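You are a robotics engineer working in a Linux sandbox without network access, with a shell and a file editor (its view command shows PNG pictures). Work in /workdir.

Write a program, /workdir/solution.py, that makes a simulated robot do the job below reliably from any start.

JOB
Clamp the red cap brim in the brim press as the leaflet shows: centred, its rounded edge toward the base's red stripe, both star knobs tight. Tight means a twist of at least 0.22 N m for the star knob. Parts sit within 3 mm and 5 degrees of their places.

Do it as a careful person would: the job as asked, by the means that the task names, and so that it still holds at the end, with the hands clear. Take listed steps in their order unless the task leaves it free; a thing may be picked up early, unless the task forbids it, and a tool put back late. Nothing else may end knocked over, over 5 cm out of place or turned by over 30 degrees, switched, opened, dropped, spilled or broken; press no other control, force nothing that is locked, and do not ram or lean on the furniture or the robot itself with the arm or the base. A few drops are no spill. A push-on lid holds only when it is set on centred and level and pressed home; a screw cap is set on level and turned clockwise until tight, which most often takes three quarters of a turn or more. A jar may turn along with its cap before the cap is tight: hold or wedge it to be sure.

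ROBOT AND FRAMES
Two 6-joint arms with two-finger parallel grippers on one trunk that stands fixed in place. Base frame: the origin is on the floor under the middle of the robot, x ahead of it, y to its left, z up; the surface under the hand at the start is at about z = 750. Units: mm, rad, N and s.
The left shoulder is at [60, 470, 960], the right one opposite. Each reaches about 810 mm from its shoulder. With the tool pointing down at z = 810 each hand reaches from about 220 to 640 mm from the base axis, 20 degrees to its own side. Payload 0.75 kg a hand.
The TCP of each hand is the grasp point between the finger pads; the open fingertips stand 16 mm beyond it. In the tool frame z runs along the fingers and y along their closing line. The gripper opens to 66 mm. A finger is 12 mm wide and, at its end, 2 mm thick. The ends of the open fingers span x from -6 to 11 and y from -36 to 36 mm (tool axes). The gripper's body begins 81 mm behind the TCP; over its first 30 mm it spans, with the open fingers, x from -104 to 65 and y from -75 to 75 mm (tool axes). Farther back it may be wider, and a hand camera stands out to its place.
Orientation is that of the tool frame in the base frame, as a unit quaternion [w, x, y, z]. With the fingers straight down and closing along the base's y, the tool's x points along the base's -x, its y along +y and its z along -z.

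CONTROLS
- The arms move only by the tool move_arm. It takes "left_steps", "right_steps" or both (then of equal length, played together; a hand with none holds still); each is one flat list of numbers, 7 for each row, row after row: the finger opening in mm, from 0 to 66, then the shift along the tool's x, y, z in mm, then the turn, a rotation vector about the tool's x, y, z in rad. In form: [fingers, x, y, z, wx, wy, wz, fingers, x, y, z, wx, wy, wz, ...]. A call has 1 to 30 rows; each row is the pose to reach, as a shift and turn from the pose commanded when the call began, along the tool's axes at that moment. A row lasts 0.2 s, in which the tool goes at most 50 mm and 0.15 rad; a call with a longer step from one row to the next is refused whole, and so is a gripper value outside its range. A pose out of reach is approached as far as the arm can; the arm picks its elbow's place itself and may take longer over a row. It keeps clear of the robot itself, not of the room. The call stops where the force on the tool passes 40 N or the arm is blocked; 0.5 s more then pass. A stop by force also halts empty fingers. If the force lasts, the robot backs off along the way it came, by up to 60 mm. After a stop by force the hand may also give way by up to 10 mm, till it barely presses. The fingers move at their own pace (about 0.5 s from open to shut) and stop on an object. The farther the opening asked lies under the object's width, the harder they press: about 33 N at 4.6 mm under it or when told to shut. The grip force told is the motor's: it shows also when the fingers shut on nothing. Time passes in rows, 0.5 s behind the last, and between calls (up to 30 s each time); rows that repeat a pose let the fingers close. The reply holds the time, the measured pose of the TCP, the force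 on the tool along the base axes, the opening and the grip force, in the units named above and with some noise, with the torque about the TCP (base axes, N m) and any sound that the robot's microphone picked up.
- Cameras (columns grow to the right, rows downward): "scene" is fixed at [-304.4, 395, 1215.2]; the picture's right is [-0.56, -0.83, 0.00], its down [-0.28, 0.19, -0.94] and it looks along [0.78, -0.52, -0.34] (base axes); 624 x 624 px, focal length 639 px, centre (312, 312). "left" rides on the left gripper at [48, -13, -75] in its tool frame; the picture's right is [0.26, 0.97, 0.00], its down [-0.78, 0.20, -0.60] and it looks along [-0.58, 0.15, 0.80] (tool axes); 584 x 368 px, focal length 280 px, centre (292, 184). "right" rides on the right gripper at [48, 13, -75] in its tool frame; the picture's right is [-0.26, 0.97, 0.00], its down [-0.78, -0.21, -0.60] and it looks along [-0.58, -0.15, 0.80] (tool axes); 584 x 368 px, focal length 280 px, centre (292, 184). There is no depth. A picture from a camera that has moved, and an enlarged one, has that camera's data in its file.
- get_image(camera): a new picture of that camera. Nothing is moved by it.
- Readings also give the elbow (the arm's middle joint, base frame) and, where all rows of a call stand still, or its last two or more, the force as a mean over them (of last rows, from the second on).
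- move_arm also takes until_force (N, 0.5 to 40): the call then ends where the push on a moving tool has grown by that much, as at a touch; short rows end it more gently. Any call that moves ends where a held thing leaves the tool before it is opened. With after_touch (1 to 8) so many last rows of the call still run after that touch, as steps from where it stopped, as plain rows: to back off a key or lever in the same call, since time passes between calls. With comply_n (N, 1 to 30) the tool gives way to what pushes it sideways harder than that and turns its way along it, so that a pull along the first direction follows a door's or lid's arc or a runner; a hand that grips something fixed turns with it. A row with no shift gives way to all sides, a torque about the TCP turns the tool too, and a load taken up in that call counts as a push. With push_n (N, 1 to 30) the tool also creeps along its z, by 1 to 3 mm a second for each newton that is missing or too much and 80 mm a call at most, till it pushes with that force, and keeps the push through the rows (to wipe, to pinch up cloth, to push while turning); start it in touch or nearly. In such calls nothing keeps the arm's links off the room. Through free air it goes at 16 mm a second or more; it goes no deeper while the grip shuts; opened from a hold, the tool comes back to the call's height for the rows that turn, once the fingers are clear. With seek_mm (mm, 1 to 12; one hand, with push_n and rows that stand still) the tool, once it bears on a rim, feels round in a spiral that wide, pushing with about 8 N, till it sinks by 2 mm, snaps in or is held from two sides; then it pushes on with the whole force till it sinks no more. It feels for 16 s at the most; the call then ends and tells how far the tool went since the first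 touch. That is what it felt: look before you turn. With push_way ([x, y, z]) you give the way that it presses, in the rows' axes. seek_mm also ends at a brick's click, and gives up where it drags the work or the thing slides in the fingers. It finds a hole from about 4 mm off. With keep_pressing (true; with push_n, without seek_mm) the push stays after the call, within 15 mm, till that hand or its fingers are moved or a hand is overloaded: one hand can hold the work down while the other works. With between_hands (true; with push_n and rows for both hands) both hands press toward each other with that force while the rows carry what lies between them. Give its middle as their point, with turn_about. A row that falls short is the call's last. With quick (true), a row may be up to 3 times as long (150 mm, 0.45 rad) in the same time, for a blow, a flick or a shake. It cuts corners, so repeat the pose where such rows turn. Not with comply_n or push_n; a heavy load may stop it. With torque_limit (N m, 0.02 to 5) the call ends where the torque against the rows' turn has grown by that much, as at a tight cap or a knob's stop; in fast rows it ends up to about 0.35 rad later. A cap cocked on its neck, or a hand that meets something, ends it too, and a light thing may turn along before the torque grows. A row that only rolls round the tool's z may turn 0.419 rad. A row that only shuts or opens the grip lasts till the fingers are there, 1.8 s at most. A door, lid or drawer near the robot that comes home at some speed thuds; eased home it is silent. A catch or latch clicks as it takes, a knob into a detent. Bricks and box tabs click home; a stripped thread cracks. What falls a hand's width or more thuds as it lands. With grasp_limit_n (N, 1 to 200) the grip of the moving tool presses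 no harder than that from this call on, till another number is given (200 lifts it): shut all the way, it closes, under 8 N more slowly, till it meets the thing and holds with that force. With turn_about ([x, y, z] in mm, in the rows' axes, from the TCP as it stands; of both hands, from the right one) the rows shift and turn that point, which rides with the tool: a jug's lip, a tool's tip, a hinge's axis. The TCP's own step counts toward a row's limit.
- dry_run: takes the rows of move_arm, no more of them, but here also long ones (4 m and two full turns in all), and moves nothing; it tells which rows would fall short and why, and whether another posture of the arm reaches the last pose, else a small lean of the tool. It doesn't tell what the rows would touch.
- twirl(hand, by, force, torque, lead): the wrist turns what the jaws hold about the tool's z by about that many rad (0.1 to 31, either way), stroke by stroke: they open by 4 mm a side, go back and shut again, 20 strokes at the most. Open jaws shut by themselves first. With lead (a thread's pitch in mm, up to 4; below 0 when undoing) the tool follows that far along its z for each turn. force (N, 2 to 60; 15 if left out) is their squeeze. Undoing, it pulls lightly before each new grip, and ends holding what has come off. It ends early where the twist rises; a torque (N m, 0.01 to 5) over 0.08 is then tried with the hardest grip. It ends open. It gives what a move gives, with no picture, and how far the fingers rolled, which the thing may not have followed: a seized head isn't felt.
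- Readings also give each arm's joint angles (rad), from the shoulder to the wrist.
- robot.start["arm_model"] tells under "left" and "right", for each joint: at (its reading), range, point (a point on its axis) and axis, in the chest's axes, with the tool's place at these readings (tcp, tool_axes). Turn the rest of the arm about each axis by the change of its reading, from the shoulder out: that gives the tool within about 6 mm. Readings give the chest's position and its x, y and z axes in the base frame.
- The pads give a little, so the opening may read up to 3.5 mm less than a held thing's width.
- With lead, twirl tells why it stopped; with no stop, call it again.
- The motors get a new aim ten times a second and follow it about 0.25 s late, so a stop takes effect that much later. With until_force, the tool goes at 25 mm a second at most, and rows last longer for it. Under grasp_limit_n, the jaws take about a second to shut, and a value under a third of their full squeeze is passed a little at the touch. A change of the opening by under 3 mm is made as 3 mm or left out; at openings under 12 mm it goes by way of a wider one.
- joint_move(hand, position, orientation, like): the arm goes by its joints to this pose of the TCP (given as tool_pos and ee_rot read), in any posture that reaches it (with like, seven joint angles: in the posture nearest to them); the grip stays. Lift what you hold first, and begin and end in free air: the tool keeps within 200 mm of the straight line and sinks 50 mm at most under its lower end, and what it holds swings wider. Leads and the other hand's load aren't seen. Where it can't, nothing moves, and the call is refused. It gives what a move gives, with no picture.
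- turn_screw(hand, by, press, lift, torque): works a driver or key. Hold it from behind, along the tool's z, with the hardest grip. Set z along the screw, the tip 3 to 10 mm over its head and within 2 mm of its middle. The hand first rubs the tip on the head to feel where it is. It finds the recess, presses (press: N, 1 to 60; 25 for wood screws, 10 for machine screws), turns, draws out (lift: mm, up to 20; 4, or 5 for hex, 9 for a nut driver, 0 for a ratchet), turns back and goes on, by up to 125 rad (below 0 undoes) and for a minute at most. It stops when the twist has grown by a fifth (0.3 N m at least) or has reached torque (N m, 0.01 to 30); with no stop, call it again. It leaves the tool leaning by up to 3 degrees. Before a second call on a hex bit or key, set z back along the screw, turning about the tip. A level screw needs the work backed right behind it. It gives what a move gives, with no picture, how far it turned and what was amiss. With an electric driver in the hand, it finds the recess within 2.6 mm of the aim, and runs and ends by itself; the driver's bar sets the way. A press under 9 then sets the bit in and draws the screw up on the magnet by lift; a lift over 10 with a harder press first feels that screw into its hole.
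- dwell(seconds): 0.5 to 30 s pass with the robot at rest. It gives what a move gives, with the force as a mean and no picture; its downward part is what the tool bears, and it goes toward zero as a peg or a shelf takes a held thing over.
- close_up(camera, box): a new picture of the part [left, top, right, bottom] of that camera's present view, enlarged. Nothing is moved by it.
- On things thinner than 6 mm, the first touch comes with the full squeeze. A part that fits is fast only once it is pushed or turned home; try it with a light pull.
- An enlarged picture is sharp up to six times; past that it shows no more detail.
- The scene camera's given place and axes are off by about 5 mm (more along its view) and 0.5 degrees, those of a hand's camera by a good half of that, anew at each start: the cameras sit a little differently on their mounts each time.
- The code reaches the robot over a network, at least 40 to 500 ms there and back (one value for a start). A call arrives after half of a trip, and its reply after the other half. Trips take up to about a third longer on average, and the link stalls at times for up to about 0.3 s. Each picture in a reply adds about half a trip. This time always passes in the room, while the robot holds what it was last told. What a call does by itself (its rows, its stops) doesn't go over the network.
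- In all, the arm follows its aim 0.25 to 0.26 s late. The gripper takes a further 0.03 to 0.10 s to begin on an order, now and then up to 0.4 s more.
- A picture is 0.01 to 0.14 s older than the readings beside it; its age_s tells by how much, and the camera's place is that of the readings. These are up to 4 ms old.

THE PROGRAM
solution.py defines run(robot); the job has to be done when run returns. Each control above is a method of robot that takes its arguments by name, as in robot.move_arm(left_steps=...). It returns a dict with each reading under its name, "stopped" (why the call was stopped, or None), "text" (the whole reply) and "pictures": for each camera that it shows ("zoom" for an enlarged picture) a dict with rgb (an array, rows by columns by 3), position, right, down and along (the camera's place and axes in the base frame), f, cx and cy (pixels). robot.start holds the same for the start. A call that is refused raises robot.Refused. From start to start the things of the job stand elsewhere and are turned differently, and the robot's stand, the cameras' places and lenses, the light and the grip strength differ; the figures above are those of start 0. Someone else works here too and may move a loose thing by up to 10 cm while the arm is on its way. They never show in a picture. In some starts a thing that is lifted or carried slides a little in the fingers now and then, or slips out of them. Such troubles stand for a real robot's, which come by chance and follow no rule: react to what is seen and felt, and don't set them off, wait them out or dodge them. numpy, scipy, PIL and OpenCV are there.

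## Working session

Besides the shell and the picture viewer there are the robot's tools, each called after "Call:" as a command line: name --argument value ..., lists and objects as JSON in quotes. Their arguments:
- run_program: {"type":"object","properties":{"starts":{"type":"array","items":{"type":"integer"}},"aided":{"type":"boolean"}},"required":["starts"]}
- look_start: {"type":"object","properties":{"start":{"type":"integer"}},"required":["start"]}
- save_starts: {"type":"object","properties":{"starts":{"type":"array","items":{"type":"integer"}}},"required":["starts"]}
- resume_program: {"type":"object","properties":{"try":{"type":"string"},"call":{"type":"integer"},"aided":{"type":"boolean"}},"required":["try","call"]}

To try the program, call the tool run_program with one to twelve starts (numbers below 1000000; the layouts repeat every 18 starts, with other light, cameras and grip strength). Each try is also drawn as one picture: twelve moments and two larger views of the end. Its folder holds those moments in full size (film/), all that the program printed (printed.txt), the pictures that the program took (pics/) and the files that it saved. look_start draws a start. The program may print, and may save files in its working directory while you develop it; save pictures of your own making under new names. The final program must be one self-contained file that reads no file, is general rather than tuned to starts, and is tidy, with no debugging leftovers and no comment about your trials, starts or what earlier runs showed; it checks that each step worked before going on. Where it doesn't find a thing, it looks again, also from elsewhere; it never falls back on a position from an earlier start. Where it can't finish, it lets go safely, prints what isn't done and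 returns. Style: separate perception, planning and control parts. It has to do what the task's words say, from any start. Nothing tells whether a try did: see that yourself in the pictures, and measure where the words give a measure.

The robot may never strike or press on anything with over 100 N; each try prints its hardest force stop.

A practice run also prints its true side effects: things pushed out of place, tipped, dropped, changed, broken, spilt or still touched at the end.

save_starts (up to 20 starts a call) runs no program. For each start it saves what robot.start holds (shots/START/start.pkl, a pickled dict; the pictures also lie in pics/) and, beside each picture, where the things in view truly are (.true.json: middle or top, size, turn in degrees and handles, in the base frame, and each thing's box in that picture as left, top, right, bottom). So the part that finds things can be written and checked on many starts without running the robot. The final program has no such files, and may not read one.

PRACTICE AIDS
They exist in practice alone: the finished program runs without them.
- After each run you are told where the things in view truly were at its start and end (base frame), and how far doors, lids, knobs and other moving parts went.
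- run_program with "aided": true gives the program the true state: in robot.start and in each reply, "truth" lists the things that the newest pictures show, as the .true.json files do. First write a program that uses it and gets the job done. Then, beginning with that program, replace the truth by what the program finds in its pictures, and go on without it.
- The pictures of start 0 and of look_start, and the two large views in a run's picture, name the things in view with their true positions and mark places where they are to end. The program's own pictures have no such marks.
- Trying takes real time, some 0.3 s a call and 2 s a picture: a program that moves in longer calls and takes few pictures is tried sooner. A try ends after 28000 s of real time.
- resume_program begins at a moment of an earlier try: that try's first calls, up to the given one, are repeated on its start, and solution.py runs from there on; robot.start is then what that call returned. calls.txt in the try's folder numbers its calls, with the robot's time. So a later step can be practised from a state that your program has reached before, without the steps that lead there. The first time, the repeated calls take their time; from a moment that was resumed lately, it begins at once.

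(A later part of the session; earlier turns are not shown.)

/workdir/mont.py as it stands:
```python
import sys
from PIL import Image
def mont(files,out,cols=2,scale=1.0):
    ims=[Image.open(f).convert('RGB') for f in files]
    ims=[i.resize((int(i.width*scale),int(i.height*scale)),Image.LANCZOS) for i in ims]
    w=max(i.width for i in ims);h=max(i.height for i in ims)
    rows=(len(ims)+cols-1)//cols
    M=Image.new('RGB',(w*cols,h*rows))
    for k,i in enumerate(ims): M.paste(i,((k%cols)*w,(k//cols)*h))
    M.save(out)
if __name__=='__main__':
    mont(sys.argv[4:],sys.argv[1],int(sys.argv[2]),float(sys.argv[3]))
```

View /workdir/v/a.png

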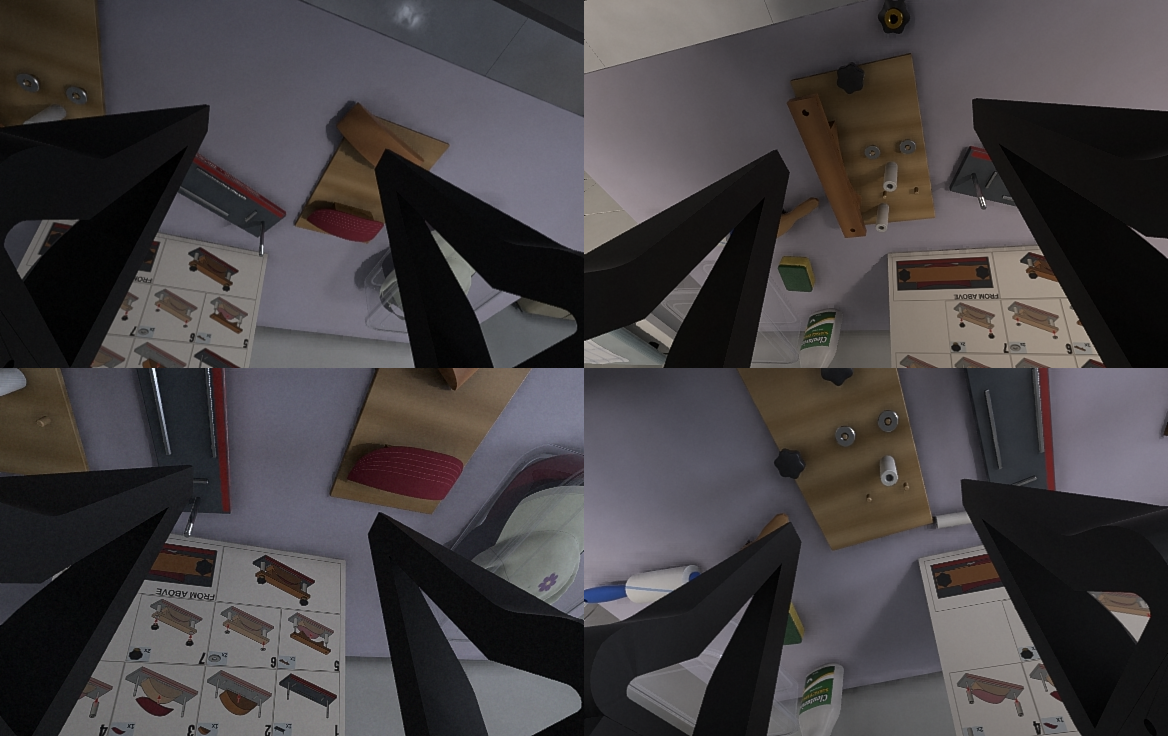

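```bash
cd /workdir; cat > solution.py <<'E'
import numpy as np, pickle, time, os
from scipy.spatial.transform import Rotation as Ro
def R_of(q): return Ro.from_quat([q[1],q[2],q[3],q[0]]).as_matrix()
def run(robot):
    print(os.getcwd(), os.path.exists('/workdir/mont.py'))
    def show(tag,r,t0):
        print(tag,'real %.2f'%(time.time()-t0),'clk',r['clock'],r['left_tool_pos'],np.round(np.degrees(Ro.from_matrix(R_of(r['left_ee_rot'])@np.diag([-1,1,-1])).as_rotvec()),2),r['left_ft_force'],r['left_opening'],list(r['pictures']),r['stopped'])
    t=time.time(); r=robot.move_arm(left_steps=[66,0,0,0,0,0,0]); show('still',r,t); print(r['text']); print(r.keys())
    t=time.time(); r=robot.get_image(camera='left'); print(time.time()-t, r.keys(), r['text'])
    t=time.time(); r=robot.close_up(camera='left',box=[100,50,300,150]); print(time.time()-t, r.keys(), r['text'], r['pictures']['zoom']['rgb'].shape)
    t=time.time(); r=robot.close_up(camera='left',box=[100,50,150,150]); print(time.time()-t, r.keys(), r['text'], r['pictures']['zoom']['rgb'].shape)
    t=time.time(); r=robot.dwell(seconds=0.5); show('dwell',r,t)
    rows=[]
    for i in range(1,4): rows+=[66,0,0,40*i,0,0,0]
    t=time.time(); r=robot.move_arm(left_steps=rows); show('down120',r,t)
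    t=time.time(); r=robot.dwell(seconds=1); show('dwell',r,t)
    for ax in range(3):
        for d in [1,1,1,1,1,1,-1,-1,-1,-1,-1,-1,-1,-1,1,1]:
            v=[0,0,0];v[ax]=d
            t=time.time(); r=robot.move_arm(left_steps=[66]+v+[0,0,0]); show('ax%d %d'%(ax,d),r,t)
    t=time.time(); r=robot.dry_run(left_steps=[66,-400,0,0,0,0,0]); print(time.time()-t, r)
    t=time.time(); r=robot.joint_move(hand='left',position=[400,100,950],orientation=[0,0,1,0]); show('jm',r,t); print(r['text'])
E
```

```text
(no output)
```

Call:
run_program --starts '[0]'

```text
start 0: the program ran to its end; ended at 54 s after 57 calls; force stops 0; side effects: none; picture: runs/004_start0/film.png
truly, at the start (base frame, mm): press base middle [319.0, 32.0, 796.0], turned 8.0 degrees; lower mould middle [274.0, 193.0, 783.0], turned -143.0 degrees; cap brim middle [418.0, 207.0, 788.0], turned -90.0 degrees; upper mould middle [365.0, -345.0, 780.0], turned 0.0 degrees; stop sleeve middle [449.0, -298.0, 785.0], turned -87.0 degrees; washer middle [345.0, -225.0, 769.0], turned -90.0 degrees; stop sleeve middle [472.0, -241.0, 785.0], turned 0.0 degrees; washer middle [345.0, -280.0, 769.0], turned -90.0 degrees; star knob middle [404.0, -281.0, 771.0], turned -77.0 degrees; star knob middle [252.0, -187.0, 763.0], turned 0.0 degrees; brim board middle [358.0, 207.0, 777.0], turned -90.0 degrees; clamp board middle [365.0, -285.0, 761.0], turned -90.0 degrees; brim press leaflet middle [694.0, -10.0, 883.0], turned -78.0 degrees; cap brush middle [459.0, -478.0, 766.0], turned -62.0 degrees
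truly, at the end (base frame, mm): press base middle [319.0, 32.0, 796.0], turned 8.0 degrees; lower mould middle [274.0, 193.0, 783.0], turned -143.0 degrees; cap brim middle [418.0, 207.0, 788.0], turned -90.0 degrees; upper mould middle [365.0, -345.0, 780.0], turned 0.0 degrees; stop sleeve middle [449.0, -298.0, 785.0], turned -87.0 degrees; washer middle [345.0, -225.0, 769.0], turned -90.0 degrees; stop sleeve middle [472.0, -241.0, 785.0], turned 0.0 degrees; washer middle [345.0, -280.0, 769.0], turned -90.0 degrees; star knob middle [404.0, -281.0, 771.0], turned -77.0 degrees; star knob middle [252.0, -187.0, 763.0], turned 0.0 degrees; brim board middle [358.0, 207.0, 777.0], turned -90.0 degrees; brim press leaflet middle [694.0, -10.0, 883.0], turned -78.0 degrees; clamp board middle [365.0, -285.0, 761.0], turned -90.0 degrees; box lid middle [513.0, 458.0, 850.0], turned -88.0 degrees; baseball cap middle [544.0, 454.0, 824.0], its own corners [[415.0, 534.0, 788.0], [415.0, 391.0, 777.0], [623.0, 380.0, 810.0], [620.0, 516.0, 832.0]], 71% lying open; baseball cap middle [522.0, 464.0, 799.0], its own corners [[373.0, 530.0, 765.0], [383.0, 380.0, 763.0], [593.0, 388.0, 765.0], [650.0, 557.0, 812.0]], 68% lying open
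[349.0, 48.6, 910.6] [ 0.92  0.46 -0.34] [2.5, -4.4, 1.2] 65.9 [] None
ax2 1 real 0.76 clk 40.9 [349.1, 48.8, 909.8] [ 0.92  0.46 -0.34] [3.0, -3.5, 1.3] 65.9 [] None
ax2 1 real 0.79 clk 41.8 [349.3, 48.5, 909.0] [ 0.8   0.46 -0.34] [3.3, -2.9, 2.6] 65.9 [] None
ax2 1 real 0.76 clk 42.8 [349.2, 48.5, 908.8] [ 0.8   0.46 -0.34] [2.0, -3.5, 2.2] 65.9 [] None
ax2 -1 real 0.77 clk 43.7 [349.1, 48.6, 908.7] [ 0.92  0.46 -0.34] [1.0, -1.2, 1.3] 65.9 [] None
ax2 -1 real 0.75 clk 44.6 [348.8, 49.0, 908.6] [ 1.03  0.57 -0.46] [1.1, -1.5, 0.7] 65.9 [] None
ax2 -1 real 0.90 clk 45.5 [348.8, 49.5, 908.9] [ 1.03  0.57 -0.46] [2.2, -2.8, 0.3] 65.9 [] None
ax2 -1 real 0.77 clk 46.5 [348.0, 50.1, 908.8] [ 1.26  0.8  -0.46] [-2.4, 3.6, -0.5] 65.9 [] None
ax2 -1 real 0.79 clk 47.4 [347.7, 50.5, 908.9] [ 1.37  0.92 -0.46] [-1.9, 4.7, -2.3] 65.9 [] None
ax2 -1 real 0.75 clk 48.3 [347.8, 50.8, 909.0] [ 1.49  0.92 -0.46] [-1.6, 2.9, -1.2] 65.9 [] None
ax2 -1 real 0.92 clk 49.3 [347.3, 50.8, 909.6] [ 1.6   1.03 -0.46] [-3.4, 5.4, -2.4] 65.9 [] None
ax2 -1 real 0.78 clk 50.3 [347.2, 51.0, 909.8] [ 1.6   1.03 -0.46] [-3.1, 4.8, -2.0] 65.9 [] None
ax2 1 real 0.95 clk 51.2 [347.5, 50.6, 910.0] [ 1.49  0.92 -0.46] [-0.7, 1.8, -1.8] 65.9 [] None
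ax2 1 real 0.80 clk 52.2 [348.3, 49.9, 910.2] [ 1.38  0.8  -0.46] [1.4, -1.9, 0.8] 65.9 [] None
0.2693812847137451 {'stopped': None, 'text': 'left hand would fall short: row 1 (row 1: the arm is stretched; short by 289.0 mm and 0.0 rad; no clear posture reaches the last pose from here)', 'left hand would fall short': 'row 1 (row 1: the arm is stretched; short by 289.0 mm and 0.0 rad; no clear posture reaches the last pose from here)', 'pictures': {}}
jm real 0.96 clk 53.5 [400.9, 102.4, 931.6] [1.6  1.26 0.57] [6.2, -6.6, -0.7] 65.9 [] None
clock: 53.5
left_tool_pos: [400.9, 102.4, 931.6]
left_ee_rot: [-0.011, -0.005, 1.0, 0.014]
left_ft_force: [6.2, -6.6, -0.7]
left_wrist_torque: [-0.07, -0.01, 0.08]
left_opening: 65.9
left_finger_force: 0.0
left_joint angles: [0.824, 0.572, 0.0, 1.162, -0.002, 1.443, 0.833]
left_elbow: [203.9, 314.0, 1180.0]
right_tool_pos: [315.0, -276.3, 1123.1]
right_ee_rot: [-0.006, -0.001, 1.0, -0.006]
right_ft_force: [-0.5, -0.1, 0.6]
right_wrist_torque: [0.01, 0.03, -0.04]
right_opening: 65.9
right_finger_force: 0.0
right_joint angles: [0.651, -0.099, 0.0, 1.475, -0.002, 1.784, 0.648]
right_elbow: [83.9, -451.9, 1263.8]
chest position: [0.1, -0.0, 959.9]
chest axes: [[1.0, 0.0, 0.0], [0.0, 1.0, 0.0], [0.0, 0.0, 1.0]]
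```

```bash
cd /workdir; d=$(ls -d runs/* | tail -1); cat $d/printed.txt; ls $d $d/pics | head -30
```

```text
/workdir/runs/004_start0 True
still real 1.21 clk 1.4 [350.2, 47.4, 1031.9] [ 1.15  0.8  -0.34] [2.0, -2.3, 1.4] 65.9 [] None
clock: 1.4
left_tool_pos: [350.2, 47.4, 1031.9]
left_ee_rot: [-0.007, 0.003, 1.0, 0.01]
left_ft_force: [2.0, -2.3, 1.4]
left_mean force: [1.32, -1.94, 1.24]
left_wrist_torque: [0.07, 0.13, -0.01]
left_opening: 65.9
left_finger_force: 0.0
left_joint angles: [0.969, 0.627, 0.0, 0.73, 0.0, 1.81, 0.962]
left_elbow: [186.8, 284.9, 1168.0]
right_tool_pos: [315.1, -276.6, 1122.8]
right_ee_rot: [-0.006, -0.001, 1.0, -0.006]
right_ft_force: [-0.2, -0.9, -0.4]
right_mean force: [-0.26, -0.6, -0.55]
right_wrist_torque: [0.04, 0.03, 0.01]
right_opening: 65.9
right_finger_force: 0.0
right_joint angles: [0.649, -0.099, 0.0, 1.475, -0.002, 1.784, 0.648]
right_elbow: [83.9, -451.9, 1263.8]
left joints allow a turn about the tool's z of: [4.014, -2.094]
chest position: [0.1, -0.0, 959.9]
chest axes: [[1.0, 0.0, 0.0], [0.0, 1.0, 0.0], [0.0, 0.0, 1.0]]
dict_keys(['stopped', 'text', 'clock', 'left_tool_pos', 'left_ee_rot', 'left_ft_force', 'left_mean force', 'left_wrist_torque', 'left_opening', 'left_finger_force', 'left_joint angles', 'left_elbow', 'right_tool_pos', 'right_ee_rot', 'right_ft_force', 'right_mean force', 'right_wrist_torque', 'right_opening', 'right_finger_force', 'right_joint angles', 'right_elbow', "left joints allow a turn about the tool's z of", 'chest position', 'chest axes', 'pictures'])
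0.7116513252258301 dict_keys(['stopped', 'text', 'taken', 'pictures']) taken
0.7848749160766602 dict_keys(['stopped', 'text', '2.92 times; it has an f, cx and cy of its own', 'pictures']) 2.92 times; it has an f, cx and cy of its own (368, 584, 3)
0.7323415279388428 dict_keys(['stopped', 'text', '3.68 times; it has an f, cx and cy of its own', 'pictures']) 3.68 times; it has an f, cx and cy of its own (368, 584, 3)
dwell real 1.30 clk 3.7 [350.2, 47.4, 1031.8] [ 1.15  0.8  -0.34] [1.2, -2.5, 0.9] 65.9 [] None
down120 real 1.19 clk 5.1 [349.0, 49.1, 916.0] [ 0.8   0.46 -0.34] [1.7, -2.9, 1.3] 65.9 [] None
dwell real 1.53 clk 6.8 [348.7, 49.1, 914.6] [ 0.69  0.46 -0.34] [1.5, -2.6, 1.7] 65.9 [] None
ax0 1 real 0.76 clk 7.8 [348.6, 49.2, 914.5] [ 0.8   0.46 -0.46] [2.6, -3.0, 3.2] 65.9 [] None
ax0 1 real 0.79 clk 8.7 [348.5, 49.2, 914.3] [ 0.8   0.46 -0.46] [2.3, -3.2, 0.9] 65.9 [] None
ax0 1 real 0.78 clk 9.7 [348.1, 50.1, 913.4] [ 0.92  0.57 -0.46] [4.1, -4.6, 1.4] 65.9 [] None
ax0 1 real 0.84 clk 10.6 [348.0, 50.1, 913.0] [ 0.92  0.57 -0.46] [2.9, -3.9, 1.3] 65.9 [] None
ax0 1 real 0.93 clk 11.5 [346.8, 50.3, 911.3] [ 1.03  0.69 -0.34] [3.5, -5.7, 1.1] 65.9 [] None
ax0 1 real 0.79 clk 12.4 [345.9, 50.3, 910.9] [ 1.15  0.69 -0.34] [2.5, -2.3, 0.3] 65.9 [] None
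ax0 -1 real 0.80 clk 13.4 [345.7, 50.4, 910.9] [ 1.15  0.69 -0.34] [0.2, -1.7, 0.3] 65.9 [] None
ax0 -1 real 0.80 clk 14.3 [345.6, 50.5, 911.0] [ 1.15  0.8  -0.34] [-0.6, 0.8, -1.0] 65.9 [] None
ax0 -1 real 0.78 clk 15.3 [345.6, 50.5, 911.0] [ 1.15  0.8  -0.34] [-0.7, 0.8, -1.1] 65.9 [] None
ax0 -1 real 0.86 clk 16.3 [345.5, 50.6, 911.1] [ 1.15  0.8  -0.34] [-1.3, 0.7, -0.1] 65.9 [] None
ax0 -1 real 1.00 clk 17.2 [345.5, 50.5, 911.2] [ 1.15  0.8  -0.34] [-4.5, 6.3, -2.0] 65.9 [] None
ax0 -1 real 1.18 clk 18.1 [346.2, 50.0, 912.8] [ 1.15  0.69 -0.34] [-5.6, 7.4, -1.4] 65.9 [] None
ax0 -1 real 1.16 clk 19.1 [346.6, 49.2, 913.7] [ 1.03  0.69 -0.34] [-6.3, 7.6, -1.8] 65.9 [] None
ax0 -1 real 1.19 clk 20.0 [346.7, 49.1, 914.1] [ 1.03  0.57 -0.34] [-6.4, 8.7, -0.5] 65.9 [] None
ax0 1 real 1.11 clk 21.0 [346.9, 49.1, 914.1] [ 1.03  0.57 -0.34] [-3.5, 4.8, -1.8] 65.9 [] None
ax0 1 real 1.72 clk 21.9 [347.0, 49.1, 914.1] [ 1.03  0.57 -0.34] [-1.9, 1.3, 0.8] 65.9 [] None
ax1 1 real 1.28 clk 22.9 [347.2, 48.9, 914.3] [ 0.92  0.57 -0.34] [1.7, -2.6, 0.8] 65.9 [] None
ax1 1 real 1.12 clk 23.8 [346.9, 49.3, 912.9] [ 1.03  0.57 -0.34] [3.2, -5.1, 1.1] 65.9 [] None
ax1 1 real 0.84 clk 24.8 [346.4, 50.2, 911.1] [ 1.15  0.69 -0.34] [4.2, -6.0, 0.9] 65.9 [] None
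ax1 1 real 0.82 clk 25.7 [346.4, 50.4, 911.0] [ 1.15  0.69 -0.34] [4.4, -6.2, 1.1] 65.9 [] None
ax1 1 real 0.82 clk 26.6 [345.6, 51.8, 908.6] [ 1.37  0.92 -0.46] [4.4, -9.0, 0.2] 65.9 [] None
ax1 1 real 0.85 clk 27.6 [345.0, 53.2, 906.9] [ 1.6   1.03 -0.46] [5.9, -9.7, 0.0] 65.9 [] None
ax1 -1 real 1.03 clk 28.5 [344.9, 53.9, 906.8] [ 1.72  1.15 -0.46] [0.4, 0.5, -2.4] 65.9 [] None
ax1 -1 real 0.93 clk 29.6 [345.1, 53.9, 907.0] [ 1.72  1.15 -0.46] [-0.6, 0.9, -2.2] 65.9 [] None
ax1 -1 real 0.78 clk 30.5 [345.6, 53.4, 908.2] [ 1.6   1.03 -0.46] [-3.2, 4.9, -2.4] 65.9 [] None
ax1 -1 real 0.95 clk 31.4 [346.4, 52.6, 909.8] [ 1.49  0.92 -0.46] [-3.9, 5.3, -3.3] 65.9 [] None
ax1 -1 real 0.78 clk 32.4 [347.1, 52.2, 911.1] [ 1.26  0.8  -0.46] [-4.3, 5.3, -2.1] 65.9 [] None
ax1 -1 real 1.38 clk 33.3 [347.7, 50.6, 913.7] [ 1.15  0.69 -0.46] [-5.1, 6.9, -1.1] 65.9 [] None
ax1 -1 real 1.37 clk 34.3 [348.5, 49.9, 915.2] [ 1.03  0.57 -0.34] [-6.9, 8.1, -1.1] 65.9 [] None
ax1 -1 real 0.78 clk 35.2 [349.4, 48.4, 914.6] [ 1.03  0.57 -0.34] [-6.1, 8.3, -1.0] 65.9 [] None
ax1 1 real 0.80 clk 36.2 [349.8, 47.9, 914.6] [ 0.92  0.46 -0.34] [-0.3, 1.0, 1.7] 65.9 [] None
ax1 1 real 0.78 clk 37.1 [349.8, 47.7, 914.5] [ 0.8   0.46 -0.34] [2.2, -4.5, 2.1] 65.9 [] None
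ax2 1 real 0.81 clk 38.0 [349.2, 48.4, 911.9] [ 0.92  0.46 -0.34] [2.9, -5.1, 1.6] 65.9 [] None
ax2 1 real 0.81 clk 39.0 [349.0, 48.6, 910.7] [ 0.92  0.46 -0.34] [2.4, -4.1, 2.1] 65.9 [] None
ax2 1 real 0.98 clk 39.9 [349.0, 48.6, 910.6] [ 0.92  0.46 -0.34] [2.5, -4.4, 1.2] 65.9 [] None
ax2 1 real 0.76 clk 40.9 [349.1, 48.8, 909.8] [ 0.92  0.46 -0.34] [3.0, -3.5, 1.3] 65.9 [] None
ax2 1 real 0.79 clk 41.8 [349.3, 48.5, 909.0] [ 0.8   0.46 -0.34] [3.3, -2.9, 2.6] 65.9 [] None
ax2 1 real 0.76 clk 42.8 [349.2, 48.5, 908.8] [ 0.8   0.46 -0.34] [2.0, -3.5, 2.2] 65.9 [] None
ax2 -1 real 0.77 clk 43.7 [349.1, 48.6, 908.7] [ 0.92  0.46 -0.34] [1.0, -1.2, 1.3] 65.9 [] None
ax2 -1 real 0.75 clk 44.6 [348.8, 49.0, 908.6] [ 1.03  0.57 -0.46] [1.1, -1.5, 0.7] 65.9 [] None
ax2 -1 real 0.90 clk 45.5 [348.8, 49.5, 908.9] [ 1.03  0.57 -0.46] [2.2, -2.8, 0.3] 65.9 [] None
ax2 -1 real 0.77 clk 46.5 [348.0, 50.1, 908.8] [ 1.26  0.8  -0.46] [-2.4, 3.6, -0.5] 65.9 [] None
ax2 -1 real 0.79 clk 47.4 [347.7, 50.5, 908.9] [ 1.37  0.92 -0.46] [-1.9, 4.7, -2.3] 65.9 [] None
ax2 -1 real 0.75 clk 48.3 [347.8, 50.8, 909.0] [ 1.49  0.92 -0.46] [-1.6, 2.9, -1.2] 65.9 [] None
ax2 -1 real 0.92 clk 49.3 [347.3, 50.8, 909.6] [ 1.6   1.03 -0.46] [-3.4, 5.4, -2.4] 65.9 [] None
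ax2 -1 real 0.78 clk 50.3 [347.2, 51.0, 909.8] [ 1.6   1.03 -0.46] [-3.1, 4.8, -2.0] 65.9 [] None
ax2 1 real 0.95 clk 51.2 [347.5, 50.6, 910.0] [ 1.49  0.92 -0.46] [-0.7, 1.8, -1.8] 65.9 [] None
ax2 1 real 0.80 clk 52.2 [348.3, 49.9, 910.2] [ 1.38  0.8  -0.46] [1.4, -1.9, 0.8] 65.9 [] None
0.2693812847137451 {'stopped': None, 'text': 'left hand would fall short: row 1 (row 1: the arm is stretched; short by 289.0 mm and 0.0 rad; no clear posture reaches the last pose from here)', 'left hand would fall short': 'row 1 (row 1: the arm is stretched; short by 289.0 mm and 0.0 rad; no clear posture reaches the last pose from here)', 'pictures': {}}
jm real 0.96 clk 53.5 [400.9, 102.4, 931.6] [1.6  1.26 0.57] [6.2, -6.6, -0.7] 65.9 [] None
clock: 53.5
left_tool_pos: [400.9, 102.4, 931.6]
left_ee_rot: [-0.011, -0.005, 1.0, 0.014]
left_ft_force: [6.2, -6.6, -0.7]
left_wrist_torque: [-0.07, -0.01, 0.08]
left_opening: 65.9
left_finger_force: 0.0
left_joint angles: [0.824, 0.572, 0.0, 1.162, -0.002, 1.443, 0.833]
left_elbow: [203.9, 314.0, 1180.0]
right_tool_pos: [315.0, -276.3, 1123.1]
right_ee_rot: [-0.006, -0.001, 1.0, -0.006]
right_ft_force: [-0.5, -0.1, 0.6]
right_wrist_torque: [0.01, 0.03, -0.04]
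right_opening: 65.9
right_finger_force: 0.0
right_joint angles: [0.651, -0.099, 0.0, 1.475, -0.002, 1.784, 0.648]
right_elbow: [83.9, -451.9, 1263.8]
chest position: [0.1, -0.0, 959.9]
chest axes: [[1.0, 0.0, 0.0], [0.0, 1.0, 0.0], [0.0, 0.0, 1.0]]
runs/004_start0:
calls.txt
film
film.png
pics
printed.txt
solution.py

runs/004_start0/pics:
000_left.json
000_left.png
000_right.json
000_right.png
000_scene.json
000_scene.png
002_left.json
002_left.png
003_zoom.json
003_zoom.png
004_zoom.json
004_zoom.png
```

```bash
mkdir -p /workdir/dev; cd /workdir; cat > dev/kin.py <<'E'
import numpy as np, pickle
from scipy.spatial.transform import Rotation as Ro
import cv2
def rot(v): return cv2.Rodrigues(np.asarray(v,float).reshape(3,1))[0]
def rotvec(R): return Ro.from_matrix(R).as_rotvec()
def R_of(q): return Ro.from_quat([q[1],q[2],q[3],q[0]]).as_matrix()
def q_of(R):
    x,y,z,w=Ro.from_matrix(R).as_quat(); return [float(w),float(x),float(y),float(z)]
def pose(R,p):
    T=np.eye(4);T[:3,:3]=R;T[:3,3]=p;return T
def inv(T): return pose(T[:3,:3].T,-T[:3,:3].T@T[:3,3])
def unit(v): v=np.asarray(v,float); return v/np.linalg.norm(v)
def ortho(M):
    u,_,vt=np.linalg.svd(M); return u@vt
J6=[0,1,3,4,5,6]
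def wrap(a): return (a+np.pi)%(2*np.pi)-np.pi
class Kin:
    def __init__(s,m,chest=(0,0,960)):
        s.at=np.array(m['at'])[J6]; s.rng=np.array(m['range'])[J6]
        s.pt=np.array(m['point'])[J6]+chest; s.ax=np.array([unit(m['axis'][j]) for j in J6])
        s.T0=pose(ortho(np.array(m['tool_axes']).T),np.array(m['tcp'])+chest)
    def chain(s,q):
        T=np.eye(4);P=[];A=[]
        for j in range(6):
            P.append(T[:3,:3]@s.pt[j]+T[:3,3]);A.append(T[:3,:3]@s.ax[j])
            R=rot(s.ax[j]*(q[j]-s.at[j]));T=T@pose(R,s.pt[j]-R@s.pt[j])
        return T@s.T0,np.array(P),np.array(A)
    def fk(s,q): return s.chain(q)[0]
    def jac(s,q):
        T,P,A=s.chain(q); return np.vstack([np.cross(A,T[:3,3]-P).T,A.T])
    def ik(s,T,q):
        q=np.array(q,float)
        for i in range(60):
            F=s.fk(q); e=np.r_[T[:3,3]-F[:3,3],200*rotvec(T[:3,:3]@F[:3,:3].T)]
            if np.linalg.norm(e)<1e-3: break
            J=s.jac(q);J[3:]*=200
            d=np.linalg.solve(J.T@J+np.eye(6)*1,J.T@e); q+=d*min(1,0.3/np.abs(d).max())
        return q,np.linalg.norm(e)
def tool(r,h): return pose(R_of(r[h+'_ee_rot']),r[h+'_tool_pos'])
def joints(r,h): return np.array(r[h+'_joint angles'])[J6]
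def down(yaw=0,tilt=0):
    """yaw: heading of tool -x; tilt>0 swings the fingers toward that heading"""
    return rot([0,0,yaw])@rot([0,-tilt,0])@np.diag([-1.,1,-1])
class Log:
    def __init__(s,robot):
        s.r=robot;s.start=robot.start;s.Refused=robot.Refused;s.log=[('start',{},s.strip(robot.start),None)];s.tag=None
    def strip(s,r):
        r=dict(r);r['pictures']={k:{a:b for a,b in p.items() if a!='rgb'} for k,p in r['pictures'].items()};return r
    def __getattr__(s,n):
        def f(**k):
            try: r=getattr(s.r,n)(**k)
            except s.Refused as e:
                s.log.append((n,k,{'refused':str(e),'pictures':{}},s.tag)); raise
            s.log.append((n,k,s.strip(r),s.tag)); return r
        return f
    def save(s): pickle.dump(s.log,open('log.pkl','wb'))
class Arm:
    def __init__(s,robot,h):
        s.r=robot;s.h=h;s.k=Kin(robot.start['arm_model'][h]);s.C=tool(robot.start,h);s.last=robot.start;s.g=66
    def jm(s,T):
        q,e=s.k.ik(T,joints(s.last,s.h)); like=list(np.insert(q,2,0))
        s.r.tag=(s.h,T.copy())
        s.last=s.r.joint_move(hand=s.h,position=[float(x) for x in T[:3,3]],orientation=q_of(T[:3,:3]),like=[float(x) for x in like]); s.C=T.copy(); return s.last
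    def go(s,T,g=None,step=30,hold=0,**k):
        if g is not None: s.g=g
        D=inv(s.C)@T; w=rotvec(D[:3,:3]); n=int(max(1,np.ceil(np.linalg.norm(D[:3,3])/step),np.ceil(np.linalg.norm(w)/0.12)))
        rows=[]
        for i in list(range(1,n+1))+[n]*hold: rows+=[s.g]+list(D[:3,3]*i/n)+list(w*i/n)
        s.r.tag=(s.h,T.copy())
        s.last=s.r.move_arm(**{s.h+'_steps':[float(x) for x in rows]},**k); s.C=T.copy(); return s.last
E
cat > solution.py <<'E'
import sys; sys.path.insert(0,'/workdir/dev')
from kin import *
def run(robot):
    robot=Log(robot); rng=np.random.default_rng(0)
    T={t['name']:t for t in robot.start['truth']}
    L,Rr=Arm(robot,'left'),Arm(robot,'right')
    try:
      for A,sg,other in ((L,1,Rr),(Rr,-1,L)):
        other.jm(pose(down(0),[300,-sg*400,1050]))
        A.jm(pose(down(0),[300,sg*150,1000]))
        sh=np.array([60,sg*470,960.])
        n=0
        while n<32:
            tgt=np.array([rng.uniform(330,450),rng.uniform(20,260) if sg>0 else rng.uniform(-240,40),760])
            yaw=rng.uniform(-np.pi,np.pi); tilt=rng.uniform(-0.65,0.3)
            R=down(yaw,tilt)@rot([rng.uniform(-.3,.3),0,0])
            d=R@unit([-0.30,0.1*sg,0.95]); dist=rng.uniform(250,380)
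            p=tgt-d*dist-R@np.array([48,-13*sg,-75])
            Tt=pose(R,p)
            if p[2]<910 or p[0]>520 or p[0]<200: continue
            body=[p+R@np.array(c) for c in [(-130,0,-130),(-104,75,-81),(-104,-75,-81),(65,75,-81),(65,-75,-81),(0,0,-200)]]
            if any(b[0]>560+max(0,b[2]-800)*0.4 for b in body): continue
            q,e=A.k.ik(Tt,joints(A.last,A.h))
            if e>0.1 or (q<A.k.rng[:,0]+.15).any() or (q>A.k.rng[:,1]-.15).any() or q[2]<0.4 or q[4]<0.4 or abs(q[3])>1.2: continue
            try: A.jm(Tt)
            except robot.Refused as ex: print(ex); continue
            A.last=robot.dwell(seconds=0.5)
            robot.get_image(camera=A.h); n+=1
            if n%8==0:
                for i in range(10):
                    dq=rng.normal(size=6)*0.015
                    A.go(A.k.fk(q+dq),hold=2); robot.get_image(camera=A.h)
    finally: robot.save()
E
```

```text
(no output)
```

Call:
run_program --starts '[2,12,16]' --aided true

```text
start 2: the program ran to its end; ended at 337 s after 356 calls; force stops 0; side effects: none; picture: runs/005_start2/film.png
truly, at the start (base frame, mm): press base middle [397.0, 67.0, 796.0], turned -19.0 degrees; lower mould middle [280.0, 342.0, 783.0], turned 96.0 degrees; cap brim middle [477.0, 322.0, 788.0], turned -79.0 degrees; upper mould middle [429.0, -222.0, 780.0], turned 3.0 degrees; stop sleeve middle [501.0, -128.0, 785.0], turned -119.0 degrees; washer middle [402.0, -103.0, 769.0], turned -87.0 degrees; stop sleeve middle [550.0, -163.0, 785.0], turned -174.0 degrees; washer middle [405.0, -158.0, 769.0], turned -87.0 degrees; star knob middle [347.0, -99.0, 771.0], turned 31.0 degrees; star knob middle [325.0, -162.0, 771.0], turned -87.0 degrees; clamp board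 middle [425.0, -162.0, 761.0], turned -87.0 degrees; brim board middle [418.0, 310.0, 777.0], turned -79.0 degrees; cap brush middle [509.0, -378.0, 766.0], turned -62.0 degrees; brim press leaflet middle [719.0, 98.0, 883.0], turned -87.0 degrees
truly, at the end (base frame, mm): press base middle [397.0, 67.0, 796.0], turned -19.0 degrees; lower mould middle [280.0, 342.0, 783.0], turned 96.0 degrees; cap brim middle [477.0, 322.0, 788.0], turned -79.0 degrees; upper mould middle [429.0, -222.0, 780.0], turned 3.0 degrees; stop sleeve middle [501.0, -128.0, 785.0], turned -119.0 degrees; washer middle [402.0, -103.0, 769.0], turned -87.0 degrees; stop sleeve middle [550.0, -163.0, 785.0], turned -174.0 degrees; washer middle [405.0, -158.0, 769.0], turned -87.0 degrees; star knob middle [347.0, -99.0, 771.0], turned 31.0 degrees; star knob middle [325.0, -162.0, 771.0], turned -87.0 degrees; clamp board middle [425.0, -162.0, 761.0], turned -87.0 degrees; cap brush middle [509.0, -378.0, 766.0], turned -62.0 degrees; brim board middle [418.0, 310.0, 777.0], turned -79.0 degrees; box lid middle [563.0, 558.0, 850.0], turned -88.0 degrees; baseball cap middle [594.0, 554.0, 824.0], its own corners [[465.0, 634.0, 788.0], [465.0, 491.0, 777.0], [673.0, 480.0, 810.0], [670.0, 616.0, 832.0]], 71% lying open; baseball cap middle [572.0, 564.0, 799.0], its own corners [[423.0, 630.0, 765.0], [433.0, 480.0, 763.0], [643.0, 488.0, 765.0], [700.0, 657.0, 812.0]], 68% lying open
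truly, parts that move: lint roller roll turns from 0 (shut) to 360 (open) degrees: 0 at the start, 0 to 0 on the way, 0 at the end

start 12: the program ran to its end; ended at 327 s after 356 calls; force stops 0; side effects: none; picture: runs/005_start12/film.png
truly, at the start (base frame, mm): press base middle [386.0, 123.0, 796.0], turned -169.0 degrees; lower mould middle [292.0, 339.0, 783.0], turned 61.0 degrees; cap brim middle [486.0, 315.0, 788.0], turned -91.0 degrees; upper mould middle [415.0, -245.0, 780.0], turned 0.0 degrees; stop sleeve middle [445.0, -133.0, 785.0], turned 157.0 degrees; washer middle [395.0, -125.0, 769.0], turned -90.0 degrees; stop sleeve middle [574.0, -182.0, 777.0], turned -124.0 degrees; washer middle [395.0, -180.0, 769.0], turned -90.0 degrees; star knob middle [541.0, -126.0, 771.0], turned 68.0 degrees; star knob middle [343.0, -87.0, 763.0], turned -48.0 degrees; clamp board middle [415.0, -185.0, 761.0], turned -90.0 degrees; cap brush middle [509.0, -378.0, 766.0], turned -62.0 degrees; brim board middle [426.0, 316.0, 777.0], turned -91.0 degrees; brim press leaflet middle [720.0, 95.0, 883.0], turned -97.0 degrees; lint roller roll middle [522.0, -557.0, 776.0], turned to 0.0 degrees (shut 0.0, open 360.0)
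truly, at the end (base frame, mm): press base middle [386.0, 123.0, 796.0], turned -169.0 degrees; lower mould middle [292.0, 339.0, 783.0], turned 61.0 degrees; cap brim middle [486.0, 315.0, 788.0], turned -91.0 degrees; upper mould middle [415.0, -245.0, 780.0], turned 0.0 degrees; stop sleeve middle [445.0, -133.0, 785.0], turned 157.0 degrees; washer middle [395.0, -125.0, 769.0], turned -90.0 degrees; stop sleeve middle [574.0, -182.0, 777.0], turned -124.0 degrees; washer middle [395.0, -180.0, 769.0], turned -90.0 degrees; star knob middle [541.0, -126.0, 771.0], turned 68.0 degrees; star knob middle [343.0, -87.0, 763.0], turned -48.0 degrees; clamp board middle [415.0, -185.0, 761.0], turned -90.0 degrees; cap brush middle [509.0, -378.0, 766.0], turned -62.0 degrees; brim board middle [426.0, 316.0, 777.0], turned -91.0 degrees; box lid middle [563.0, 558.0, 850.0], turned -88.0 degrees; baseball cap middle [594.0, 554.0, 824.0], its own corners [[465.0, 634.0, 788.0], [465.0, 491.0, 777.0], [673.0, 480.0, 810.0], [670.0, 616.0, 832.0]], 71% lying open; baseball cap middle [572.0, 564.0, 799.0], its own corners [[423.0, 630.0, 765.0], [433.0, 480.0, 763.0], [643.0, 488.0, 765.0], [700.0, 657.0, 812.0]], 68% lying open
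truly, parts that move: lint roller roll turns from 0 (shut) to 360 (open) degrees: 0 at the start, 0 to 0 on the way, 0 at the end

start 16: the program ran to its end; ended at 422 s after 356 calls; force stops 0; side effects: none; picture: runs/005_start16/film.png
truly, at the start (base frame, mm): press base middle [453.0, 47.0, 796.0], turned 19.0 degrees; lower mould middle [327.0, 304.0, 783.0], turned -18.0 degrees; cap brim middle [493.0, 258.0, 788.0], turned -95.0 degrees; upper mould middle [427.0, -268.0, 780.0], turned -6.0 degrees; stop sleeve middle [293.0, -174.0, 785.0], turned -104.0 degrees; washer middle [419.0, -146.0, 769.0], turned -96.0 degrees; stop sleeve middle [527.0, -170.0, 785.0], turned 82.0 degrees; washer middle [414.0, -201.0, 769.0], turned -96.0 degrees; star knob middle [258.0, -165.0, 763.0], turned -44.0 degrees; star knob middle [482.0, -137.0, 771.0], turned -163.0 degrees; clamp board middle [433.0, -208.0, 761.0], turned -96.0 degrees; brim board middle [433.0, 264.0, 777.0], turned -95.0 degrees; cap brush middle [509.0, -428.0, 766.0], turned -62.0 degrees; brim press leaflet middle [730.0, -64.0, 883.0], turned -97.0 degrees
truly, at the end (base frame, mm): press base middle [453.0, 47.0, 796.0], turned 19.0 degrees; lower mould middle [327.0, 304.0, 783.0], turned -18.0 degrees; cap brim middle [493.0, 258.0, 788.0], turned -95.0 degrees; upper mould middle [427.0, -268.0, 780.0], turned -6.0 degrees; stop sleeve middle [293.0, -174.0, 785.0], turned -104.0 degrees; washer middle [419.0, -146.0, 769.0], turned -96.0 degrees; stop sleeve middle [527.0, -170.0, 785.0], turned 82.0 degrees; washer middle [414.0, -201.0, 769.0], turned -96.0 degrees; star knob middle [258.0, -165.0, 763.0], turned -44.0 degrees; star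 knob middle [482.0, -137.0, 771.0], turned -163.0 degrees; clamp board middle [433.0, -208.0, 761.0], turned -96.0 degrees; cap brush middle [509.0, -428.0, 766.0], turned -62.0 degrees; box lid middle [563.0, 508.0, 850.0], turned -88.0 degrees; brim board middle [433.0, 264.0, 777.0], turned -95.0 degrees; brim press leaflet middle [730.0, -64.0, 883.0], turned -97.0 degrees; baseball cap middle [594.0, 504.0, 824.0], its own corners [[465.0, 584.0, 788.0], [465.0, 441.0, 777.0], [673.0, 430.0, 810.0], [670.0, 566.0, 832.0]], 71% lying open
truly, parts that move: lint roller roll turns from 0 (shut) to 360 (open) degrees: 0 at the start, 0 to 0 on the way, 0 at the end
```

```bash
cd /workdir; ls -ld --time-style=full-iso runs/*; ls -l --time-style=full-iso runs/*/solution.py runs/*/log.pkl
```

```text
drwxr-xr-x 4 agent agent 4096 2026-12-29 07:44:29.037606337 +0000 runs/002_start0
drwxr-xr-x 3 agent agent 4096 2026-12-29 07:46:23.045601217 +0000 runs/003_start7
drwxr-xr-x 4 agent agent 4096 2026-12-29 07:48:34.413595318 +0000 runs/004_start0
drwxr-xr-x 4 agent agent 4096 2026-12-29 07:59:21.221566270 +0000 runs/005_start12
drwxr-xr-x 4 agent agent 4096 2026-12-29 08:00:41.537562663 +0000 runs/005_start16
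drwxr-xr-x 4 agent agent 4096 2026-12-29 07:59:22.201566226 +0000 runs/005_start2
-rw-r--r-- 1 agent agent     611 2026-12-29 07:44:15.198887643 +0000 runs/002_start0/solution.py
-rw-r--r-- 1 agent agent    1719 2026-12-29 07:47:35.149663905 +0000 runs/004_start0/solution.py
-rw-r--r-- 1 agent agent 1425067 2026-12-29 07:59:04.757567010 +0000 runs/005_start12/log.pkl
-rw-r--r-- 1 agent agent    1652 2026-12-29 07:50:38.225920159 +0000 runs/005_start12/solution.py
-rw-r--r-- 1 agent agent 1427098 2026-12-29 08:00:25.621563378 +0000 runs/005_start16/log.pkl
-rw-r--r-- 1 agent agent    1652 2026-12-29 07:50:37.420708570 +0000 runs/005_start16/solution.py
-rw-r--r-- 1 agent agent 1441879 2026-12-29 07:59:01.349567163 +0000 runs/005_start2/log.pkl
-rw-r--r-- 1 agent agent    1652 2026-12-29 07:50:37.451320538 +0000 runs/005_start2/solution.py
```

```bash
cd /workdir; cat > dev/an1.py <<'E'
import sys; sys.path.insert(0,'/workdir/dev')
from kin import *
np.set_printoptions(precision=1,suppress=True,linewidth=200)
log=pickle.load(open(sys.argv[1]+'/log.pkl','rb'))
K={h:Kin(log[0][2]['arm_model'][h]) for h in ('left','right')}
prev={}
for i,(n,k,r,tag) in enumerate(log[:int(sys.argv[2])]):
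    if n in('joint_move','move_arm','dwell') and 'refused' not in r:
        h,T=tag; q=joints(r,h); F=K[h].fk(q); M=tool(r,h)
        q2,_=K[h].ik(M,q); qc,e=K[h].ik(T,q)
        J=K[h].jac(q); tau=J.T@np.r_[r[h+'_ft_force'],np.array(r[h+'_wrist_torque'])*1000]/1000
        dq=(q2-prev.get(h,q2))*1000; prev[h]=q2
        if n!='joint_move': print(i,n[:4],h[0],'fk',F[:3,3]-M[:3,3],'cmd-q',(qc-q2)*1000,'dq',np.clip(dq,-99,99).round(),'tau',np.round(tau*10,1), 'tcp',M[:3,3]-T[:3,3])
E
python3 dev/an1.py runs/005_start2 110; P=runs/005_start2/pics; python3 mont.py v/a.png 3 0.8 $(ls $P/*_left.png | sed -n '2,9p;20,23p')
```

```text
4 dwel l fk [ 0.2  0.4 -0.3] cmd-q [  1.6  -9.3 -17.2  -3.5   1.7  -7.2] dq [ 0.  2. -3. -2.  3. -1.] tau [-18.2   8.4  24.9   2.7  20.5   0.4] tcp [-0.2  2.  -9.5]
7 dwel l fk [-0.3 -0.5  0.4] cmd-q [ -3.  -28.5  -0.4  -3.6  -1.5   6.9] dq [-1. -0.  1.  2. -1. -2.] tau [  7.3   2.2 -21.4  -3.6 -16.7  -0.2] tcp [ -1.5  -1.2 -12.4]
10 dwel l fk [0.5 0.2 0.2] cmd-q [  1.5  -4.9 -21.6   0.8   3.7   1. ] dq [ 0. -1.  0.  4. -2. -0.] tau [-3.2  4.2 20.9 -2.  16.  -0.4] tcp [-2.9  3.5 -8.7]
13 dwel l fk [-0.3  0.1  0. ] cmd-q [  2.1 -23.    0.4   0.9  -6.5  -4.3] dq [ 1. -1.  1. -1.  0. -4.] tau [  0.7   0.5 -20.1   0.1 -12.    0.9] tcp [-0.3  1.5 -8.9]
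16 dwel l fk [-0.4 -0.1  0.3] cmd-q [  5.9  -7.3 -13.7  -6.7  -2.5  10. ] dq [ 0.  1. -1.  0.  1. -0.] tau [-5.   3.8 21.7 -0.6 13.1 -0.6] tcp [-0.9  4.6 -7.6]
19 dwel l fk [-0.4  0.2 -0.1] cmd-q [ -3.7 -16.7  -3.5  10.    0.5  -5.5] dq [-1. -0.  1.  1. -1. -2.] tau [ -3.9  -2.9 -20.4  -0.5 -10.   -0. ] tcp [-1.6  1.  -6.7]
22 dwel l fk [-0.5  0.3 -0.5] cmd-q [  1.7  -9.3 -17.3  -1.3  -0.8  -9.3] dq [-0.  1. -1. -0.  1. -0.] tau [-8.3  9.6 27.3  0.1 18.   0.9] tcp [-1.7  4.8 -9.6]
25 dwel l fk [-0.2  0.7 -0.4] cmd-q [ -5.6 -27.3  -6.9   2.7   4.   -3.8] dq [-0. -1.  1.  0. -0. -0.] tau [  3.   -0.8 -24.2   0.4 -17.6   1.1] tcp [ -1.4  -1.6 -14.9]
27 move l fk [-0.2  0.   0.7] cmd-q [  7.4  -5.5 -10.9  -5.6   6.4   7. ] dq [ 11.  -2.  13. -25.  -2.  -1.] tau [ -4.9  -8.2 -12.8  -2.4  -5.   -0.1] tcp [ 0.9  2.5 -6. ]
29 move l fk [-0.2 -0.2 -0.1] cmd-q [ -1.8 -26.8  -7.6   0.5  -0.8   6.6] dq [ 1. -8. 15.  7. -3.  4.] tau [  2.1   6.3 -11.4  -0.3 -12.5  -0.8] tcp [ -1.2   0.3 -14.8]
31 move l fk [-0.4 -0.1  0.2] cmd-q [ -0.2  -5.4 -21.3  -2.4   2.9   1.3] dq [-16.  18. -11.  13.   1. -25.] tau [ 2.1  8.6 29.9  2.1 18.2  0.4] tcp [-3.3  3.  -9.2]
33 move l fk [ 0.  -0.5 -0.3] cmd-q [ -3.1 -25.8 -14.5   2.7   0.2  10.7] dq [-17.  -0.  -1.  24.  -3.  32.] tau [ 1.8  5.7 -0.4  0.1 -2.6 -0.9] tcp [ -2.4   1.4 -16.6]
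35 move l fk [-0.3 -0.1  0.6] cmd-q [  7.  -11.1 -16.7  -6.9  -0.3   1.5] dq [  5.  -1. -13. -21.  16.  -1.] tau [-1.1  9.5 27.8  1.6 16.4  0.7] tcp [ -1.    4.1 -10.6]
37 move l fk [ 0.   0.4 -0.2] cmd-q [  5.1 -33.8 -15.2  -0.    0.8   0.2] dq [  9. -10. -15. -17.   3.   1.] tau [ 2.6 14.9  1.2  1.9 -5.6  0.4] tcp [  0.6   2.9 -20.7]
39 move l fk [ 0.  -0.5  0. ] cmd-q [  1.5 -32.9  -0.2  -0.7  -1.6  -1.1] dq [ -1.  -8.  18.   2. -16.  -4.] tau [  2.4  -1.3 -25.2   0.4 -18.4   0.8] tcp [  1.1  -0.4 -15.4]
41 move l fk [-0.  -0.   0.3] cmd-q [  0.4 -11.9 -16.6  -3.2   2.2   0.8] dq [-30.   1.  -5.  23.   6.  -8.] tau [-1.8 10.9 27.5  0.6 15.9  0.6] tcp [ -2.3   1.9 -10.9]
43 move l fk [ 0.1 -0.2  0.1] cmd-q [ -0.3 -28.1   5.4   0.2  -9.1   1.7] dq [45. -1.  8.  6. 25. 13.] tau [  1.2  -5.6 -25.3  -1.1 -17.5  -0.8] tcp [  0.2  -0.4 -11.4]
45 move l fk [0.2 0.1 0.2] cmd-q [  0.3  -4.7 -14.5  -5.6   0.4  -0.7] dq [  1.   1.  -0. -27. -24. -27.] tau [ 0.3 -4.6  6.8  1.3  8.5  0.8] tcp [-2.7  1.8 -6.9]
48 dwel l fk [-0.1  0.3 -0.2] cmd-q [  0.7 -22.1  -2.4  -0.2  -0.7  -1.6] dq [ 0. -1.  1. -0. -0.  0.] tau [  1.7  -2.  -24.7  -3.4 -14.   -0.3] tcp [-0.3  1.3 -7.9]
51 dwel l fk [-0.2 -0.2 -0.1] cmd-q [ -1.6  -8.6 -13.9   0.9  -1.1  -3.8] dq [ 0.  1. -2.  2.  2. -3.] tau [ 1.6  4.  21.  -1.7 11.9  0.6] tcp [-4.1  2.2 -6.8]
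54 dwel l fk [-0.3 -0.3 -0.1] cmd-q [ -2.  -11.3 -11.7   3.9  -6.1  -5. ] dq [-0.  2. -4.  2.  2.  0.] tau [ 2.   9.3 24.8 -3.1 16.5  0.4] tcp [-3.5  1.8 -8.7]
57 dwel l fk [-0.1  0.5  0.4] cmd-q [  3.3 -33.8  -1.8  -1.9  -0.3  -1.4] dq [-1. -0.  2.  2. -2. -9.] tau [  1.   -2.1 -25.5  -1.4 -19.    0.6] tcp [ -0.3   1.7 -16.2]
60 dwel l fk [ 0.2  0.1 -0.1] cmd-q [  4.  -29.1  -5.1  -1.3   1.5   4.5] dq [ 0.  1. -1.  0.  3.  5.] tau [ -0.9   3.6 -12.9  -1.3 -12.1  -1.1] tcp [ -0.4   2.6 -14.4]
63 dwel l fk [-0.3 -0.3  0.3] cmd-q [ -5.2 -31.8 -15.   12.   -3.    1. ] dq [-0.  0. -2. -0.  2.  1.] tau [ 1.6 18.3 11.5 -3.8 -0.3 -1. ] tcp [ -3.4   1.9 -21.2]
66 dwel l fk [0.2 0.4 0.2] cmd-q [ -2.6 -24.2  -1.   -0.8  -4.2  13.3] dq [ 0. -1.  3.  3. -4.  1.] tau [ -4.4   3.7 -19.3   1.  -10.6  -1. ] tcp [ -2.8  -0.7 -10.1]
69 dwel l fk [-0.2 -0.1 -0. ] cmd-q [  1.1  -3.2 -27.4  -1.4  11.1  -4.7] dq [ 0. -1.  2. -2. -1.  0.] tau [-5.1  9.7 27.9  1.4 23.   0.6] tcp [-1.   2.5 -9.3]
71 move l fk [-0.2  0.1 -0.1] cmd-q [ -1.1 -18.2   1.3  -5.5  -7.2  -2.3] dq [-20.  33.  -5. -15.   1. -29.] tau [-1.8  9.1 22.7  2.3 18.7  0.3] tcp [-2.1  0.1 -8.8]
73 move l fk [ 0.3  0.3 -0.4] cmd-q [  3.2 -37.3 -19.5  -0.2   5.    3.8] dq [  3. -46. -20.  33.   0.  33.] tau [-0.2 15.2  7.1  0.4 -2.4 -0.7] tcp [  0.8   1.9 -24.4]
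75 move l fk [-0.3 -0.4  0.2] cmd-q [  5.  -12.6 -13.4  -4.2   4.3  -4.1] dq [  5.  48.  14. -21.  44. -10.] tau [-7.1  3.8 17.  -0.5 15.6  0.5] tcp [  0.6   2.4 -10. ]
77 move l fk [ 0.1  0.5 -0.2] cmd-q [ -5.4 -36.2 -14.7   2.8  -2.1   5.3] dq [ -1.   0.  -2.  15. -46.   7.] tau [ 3.7 15.1  9.8  2.2  1.5 -0.4] tcp [ -3.3   1.3 -22.1]
79 move l fk [-0.4 -0.3  0.1] cmd-q [  2.2 -36.3  -9.7  -3.9   8.4  -2.3] dq [ 24. -13.  -2. -22.  39. -15.] tau [  1.7  -3.2 -23.9  -0.8 -24.2   0.7] tcp [  0.5  -0.  -21.1]
81 move l fk [-0.   0.1 -0.5] cmd-q [ -2.4 -41.3  -9.8  -0.6  -2.4   2.3] dq [-15.  -1.  -8.   9. -13.  -3.] tau [  7.7   8.3  -5.7   2.5 -11.   -0.6] tcp [ -1.9   0.6 -23.3]
83 move l fk [-0.1  0.1  0.3] cmd-q [  1.3 -37.  -15.3   3.9   2.3  -1. ] dq [  0. -10.  -2.  37.  -1.   1.] tau [-1.6 17.5 10.   0.4 -1.1  0.6] tcp [  0.4   2.1 -22.7]
85 move l fk [ 0.2 -0.   0. ] cmd-q [ -2.3 -28.6  -4.7  -5.8  -1.7  -2.5] dq [-14.  -2.   1. -31. -23.  -6.] tau [  3.3  -1.4 -10.1   1.1  -9.7  -0.5] tcp [ -2.3  -0.7 -15.9]
87 move l fk [-0.   0.1  0.5] cmd-q [  1.4 -15.5 -10.4  -2.5   2.1  -4.3] dq [ 38.   8.   0.  -7.  -1. -23.] tau [-1.9 -0.3  5.6 -0.2  6.5  0.6] tcp [ -0.4   1.3 -10.8]
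89 move l fk [ 0.2 -0.3  0.5] cmd-q [ -1.3 -28.1 -20.3  -4.1  11.2   3.4] dq [-17. -10.   0.  -5.  10.  19.] tau [ 10.1  -5.9 -32.3   1.5 -30.7  -0.9] tcp [ -1.5  -0.1 -20.1]
92 dwel l fk [ 0.1 -0.   0.3] cmd-q [  5.2 -22.   -0.7  -6.3  -2.    8.5] dq [ 0. -1.  2. -0. -1.  0.] tau [  0.8  -0.8 -23.1  -2.5 -14.1  -0.3] tcp [ 0.4  0.8 -8.4]
95 dwel l fk [0.1 0.1 0.4] cmd-q [  1.6  -6.7 -15.9  -0.4   1.9  -2.1] dq [ 1.  2. -3. -0.  3. -1.] tau [ 1.3  5.1 22.4  2.  12.2  0.6] tcp [-1.   3.1 -7.4]
98 dwel l fk [ 0.1 -0.2 -0.1] cmd-q [ -2.8 -11.1 -13.    6.6   1.   -5. ] dq [-0.  2. -3.  0.  3. -0.] tau [ 4.5  6.7 26.6 -1.1 17.4  1. ] tcp [-2.6  1.9 -8.1]
101 dwel l fk [0.1 0.2 0.7] cmd-q [  5.4 -34.4 -15.6  -4.3  -0.4  -8.4] dq [-1. -1. -0.  1. -0. -0.] tau [-5.3 12.7  5.5 -1.2 -1.9  0.7] tcp [ -0.4   2.7 -20.8]
104 dwel l fk [0.3 0.4 0.2] cmd-q [  4.9 -11.1 -12.1  -4.6  -0.3   6.3] dq [ -1.   6. -13.   2.   7.   2.] tau [-2.7 17.4 32.2  0.9 23.4 -0.9] tcp [ 0.8  1.6 -9. ]
107 dwel l fk [-0.1  0.3 -0.2] cmd-q [  1.1 -11.2  -0.6  -4.1  -3.3  -6.7] dq [ 0.  1.  1. -4.  1.  2.] tau [  0.5 -10.5 -10.8  -2.4  -2.8   0.6] tcp [-0.5  1.3 -5.8]
```

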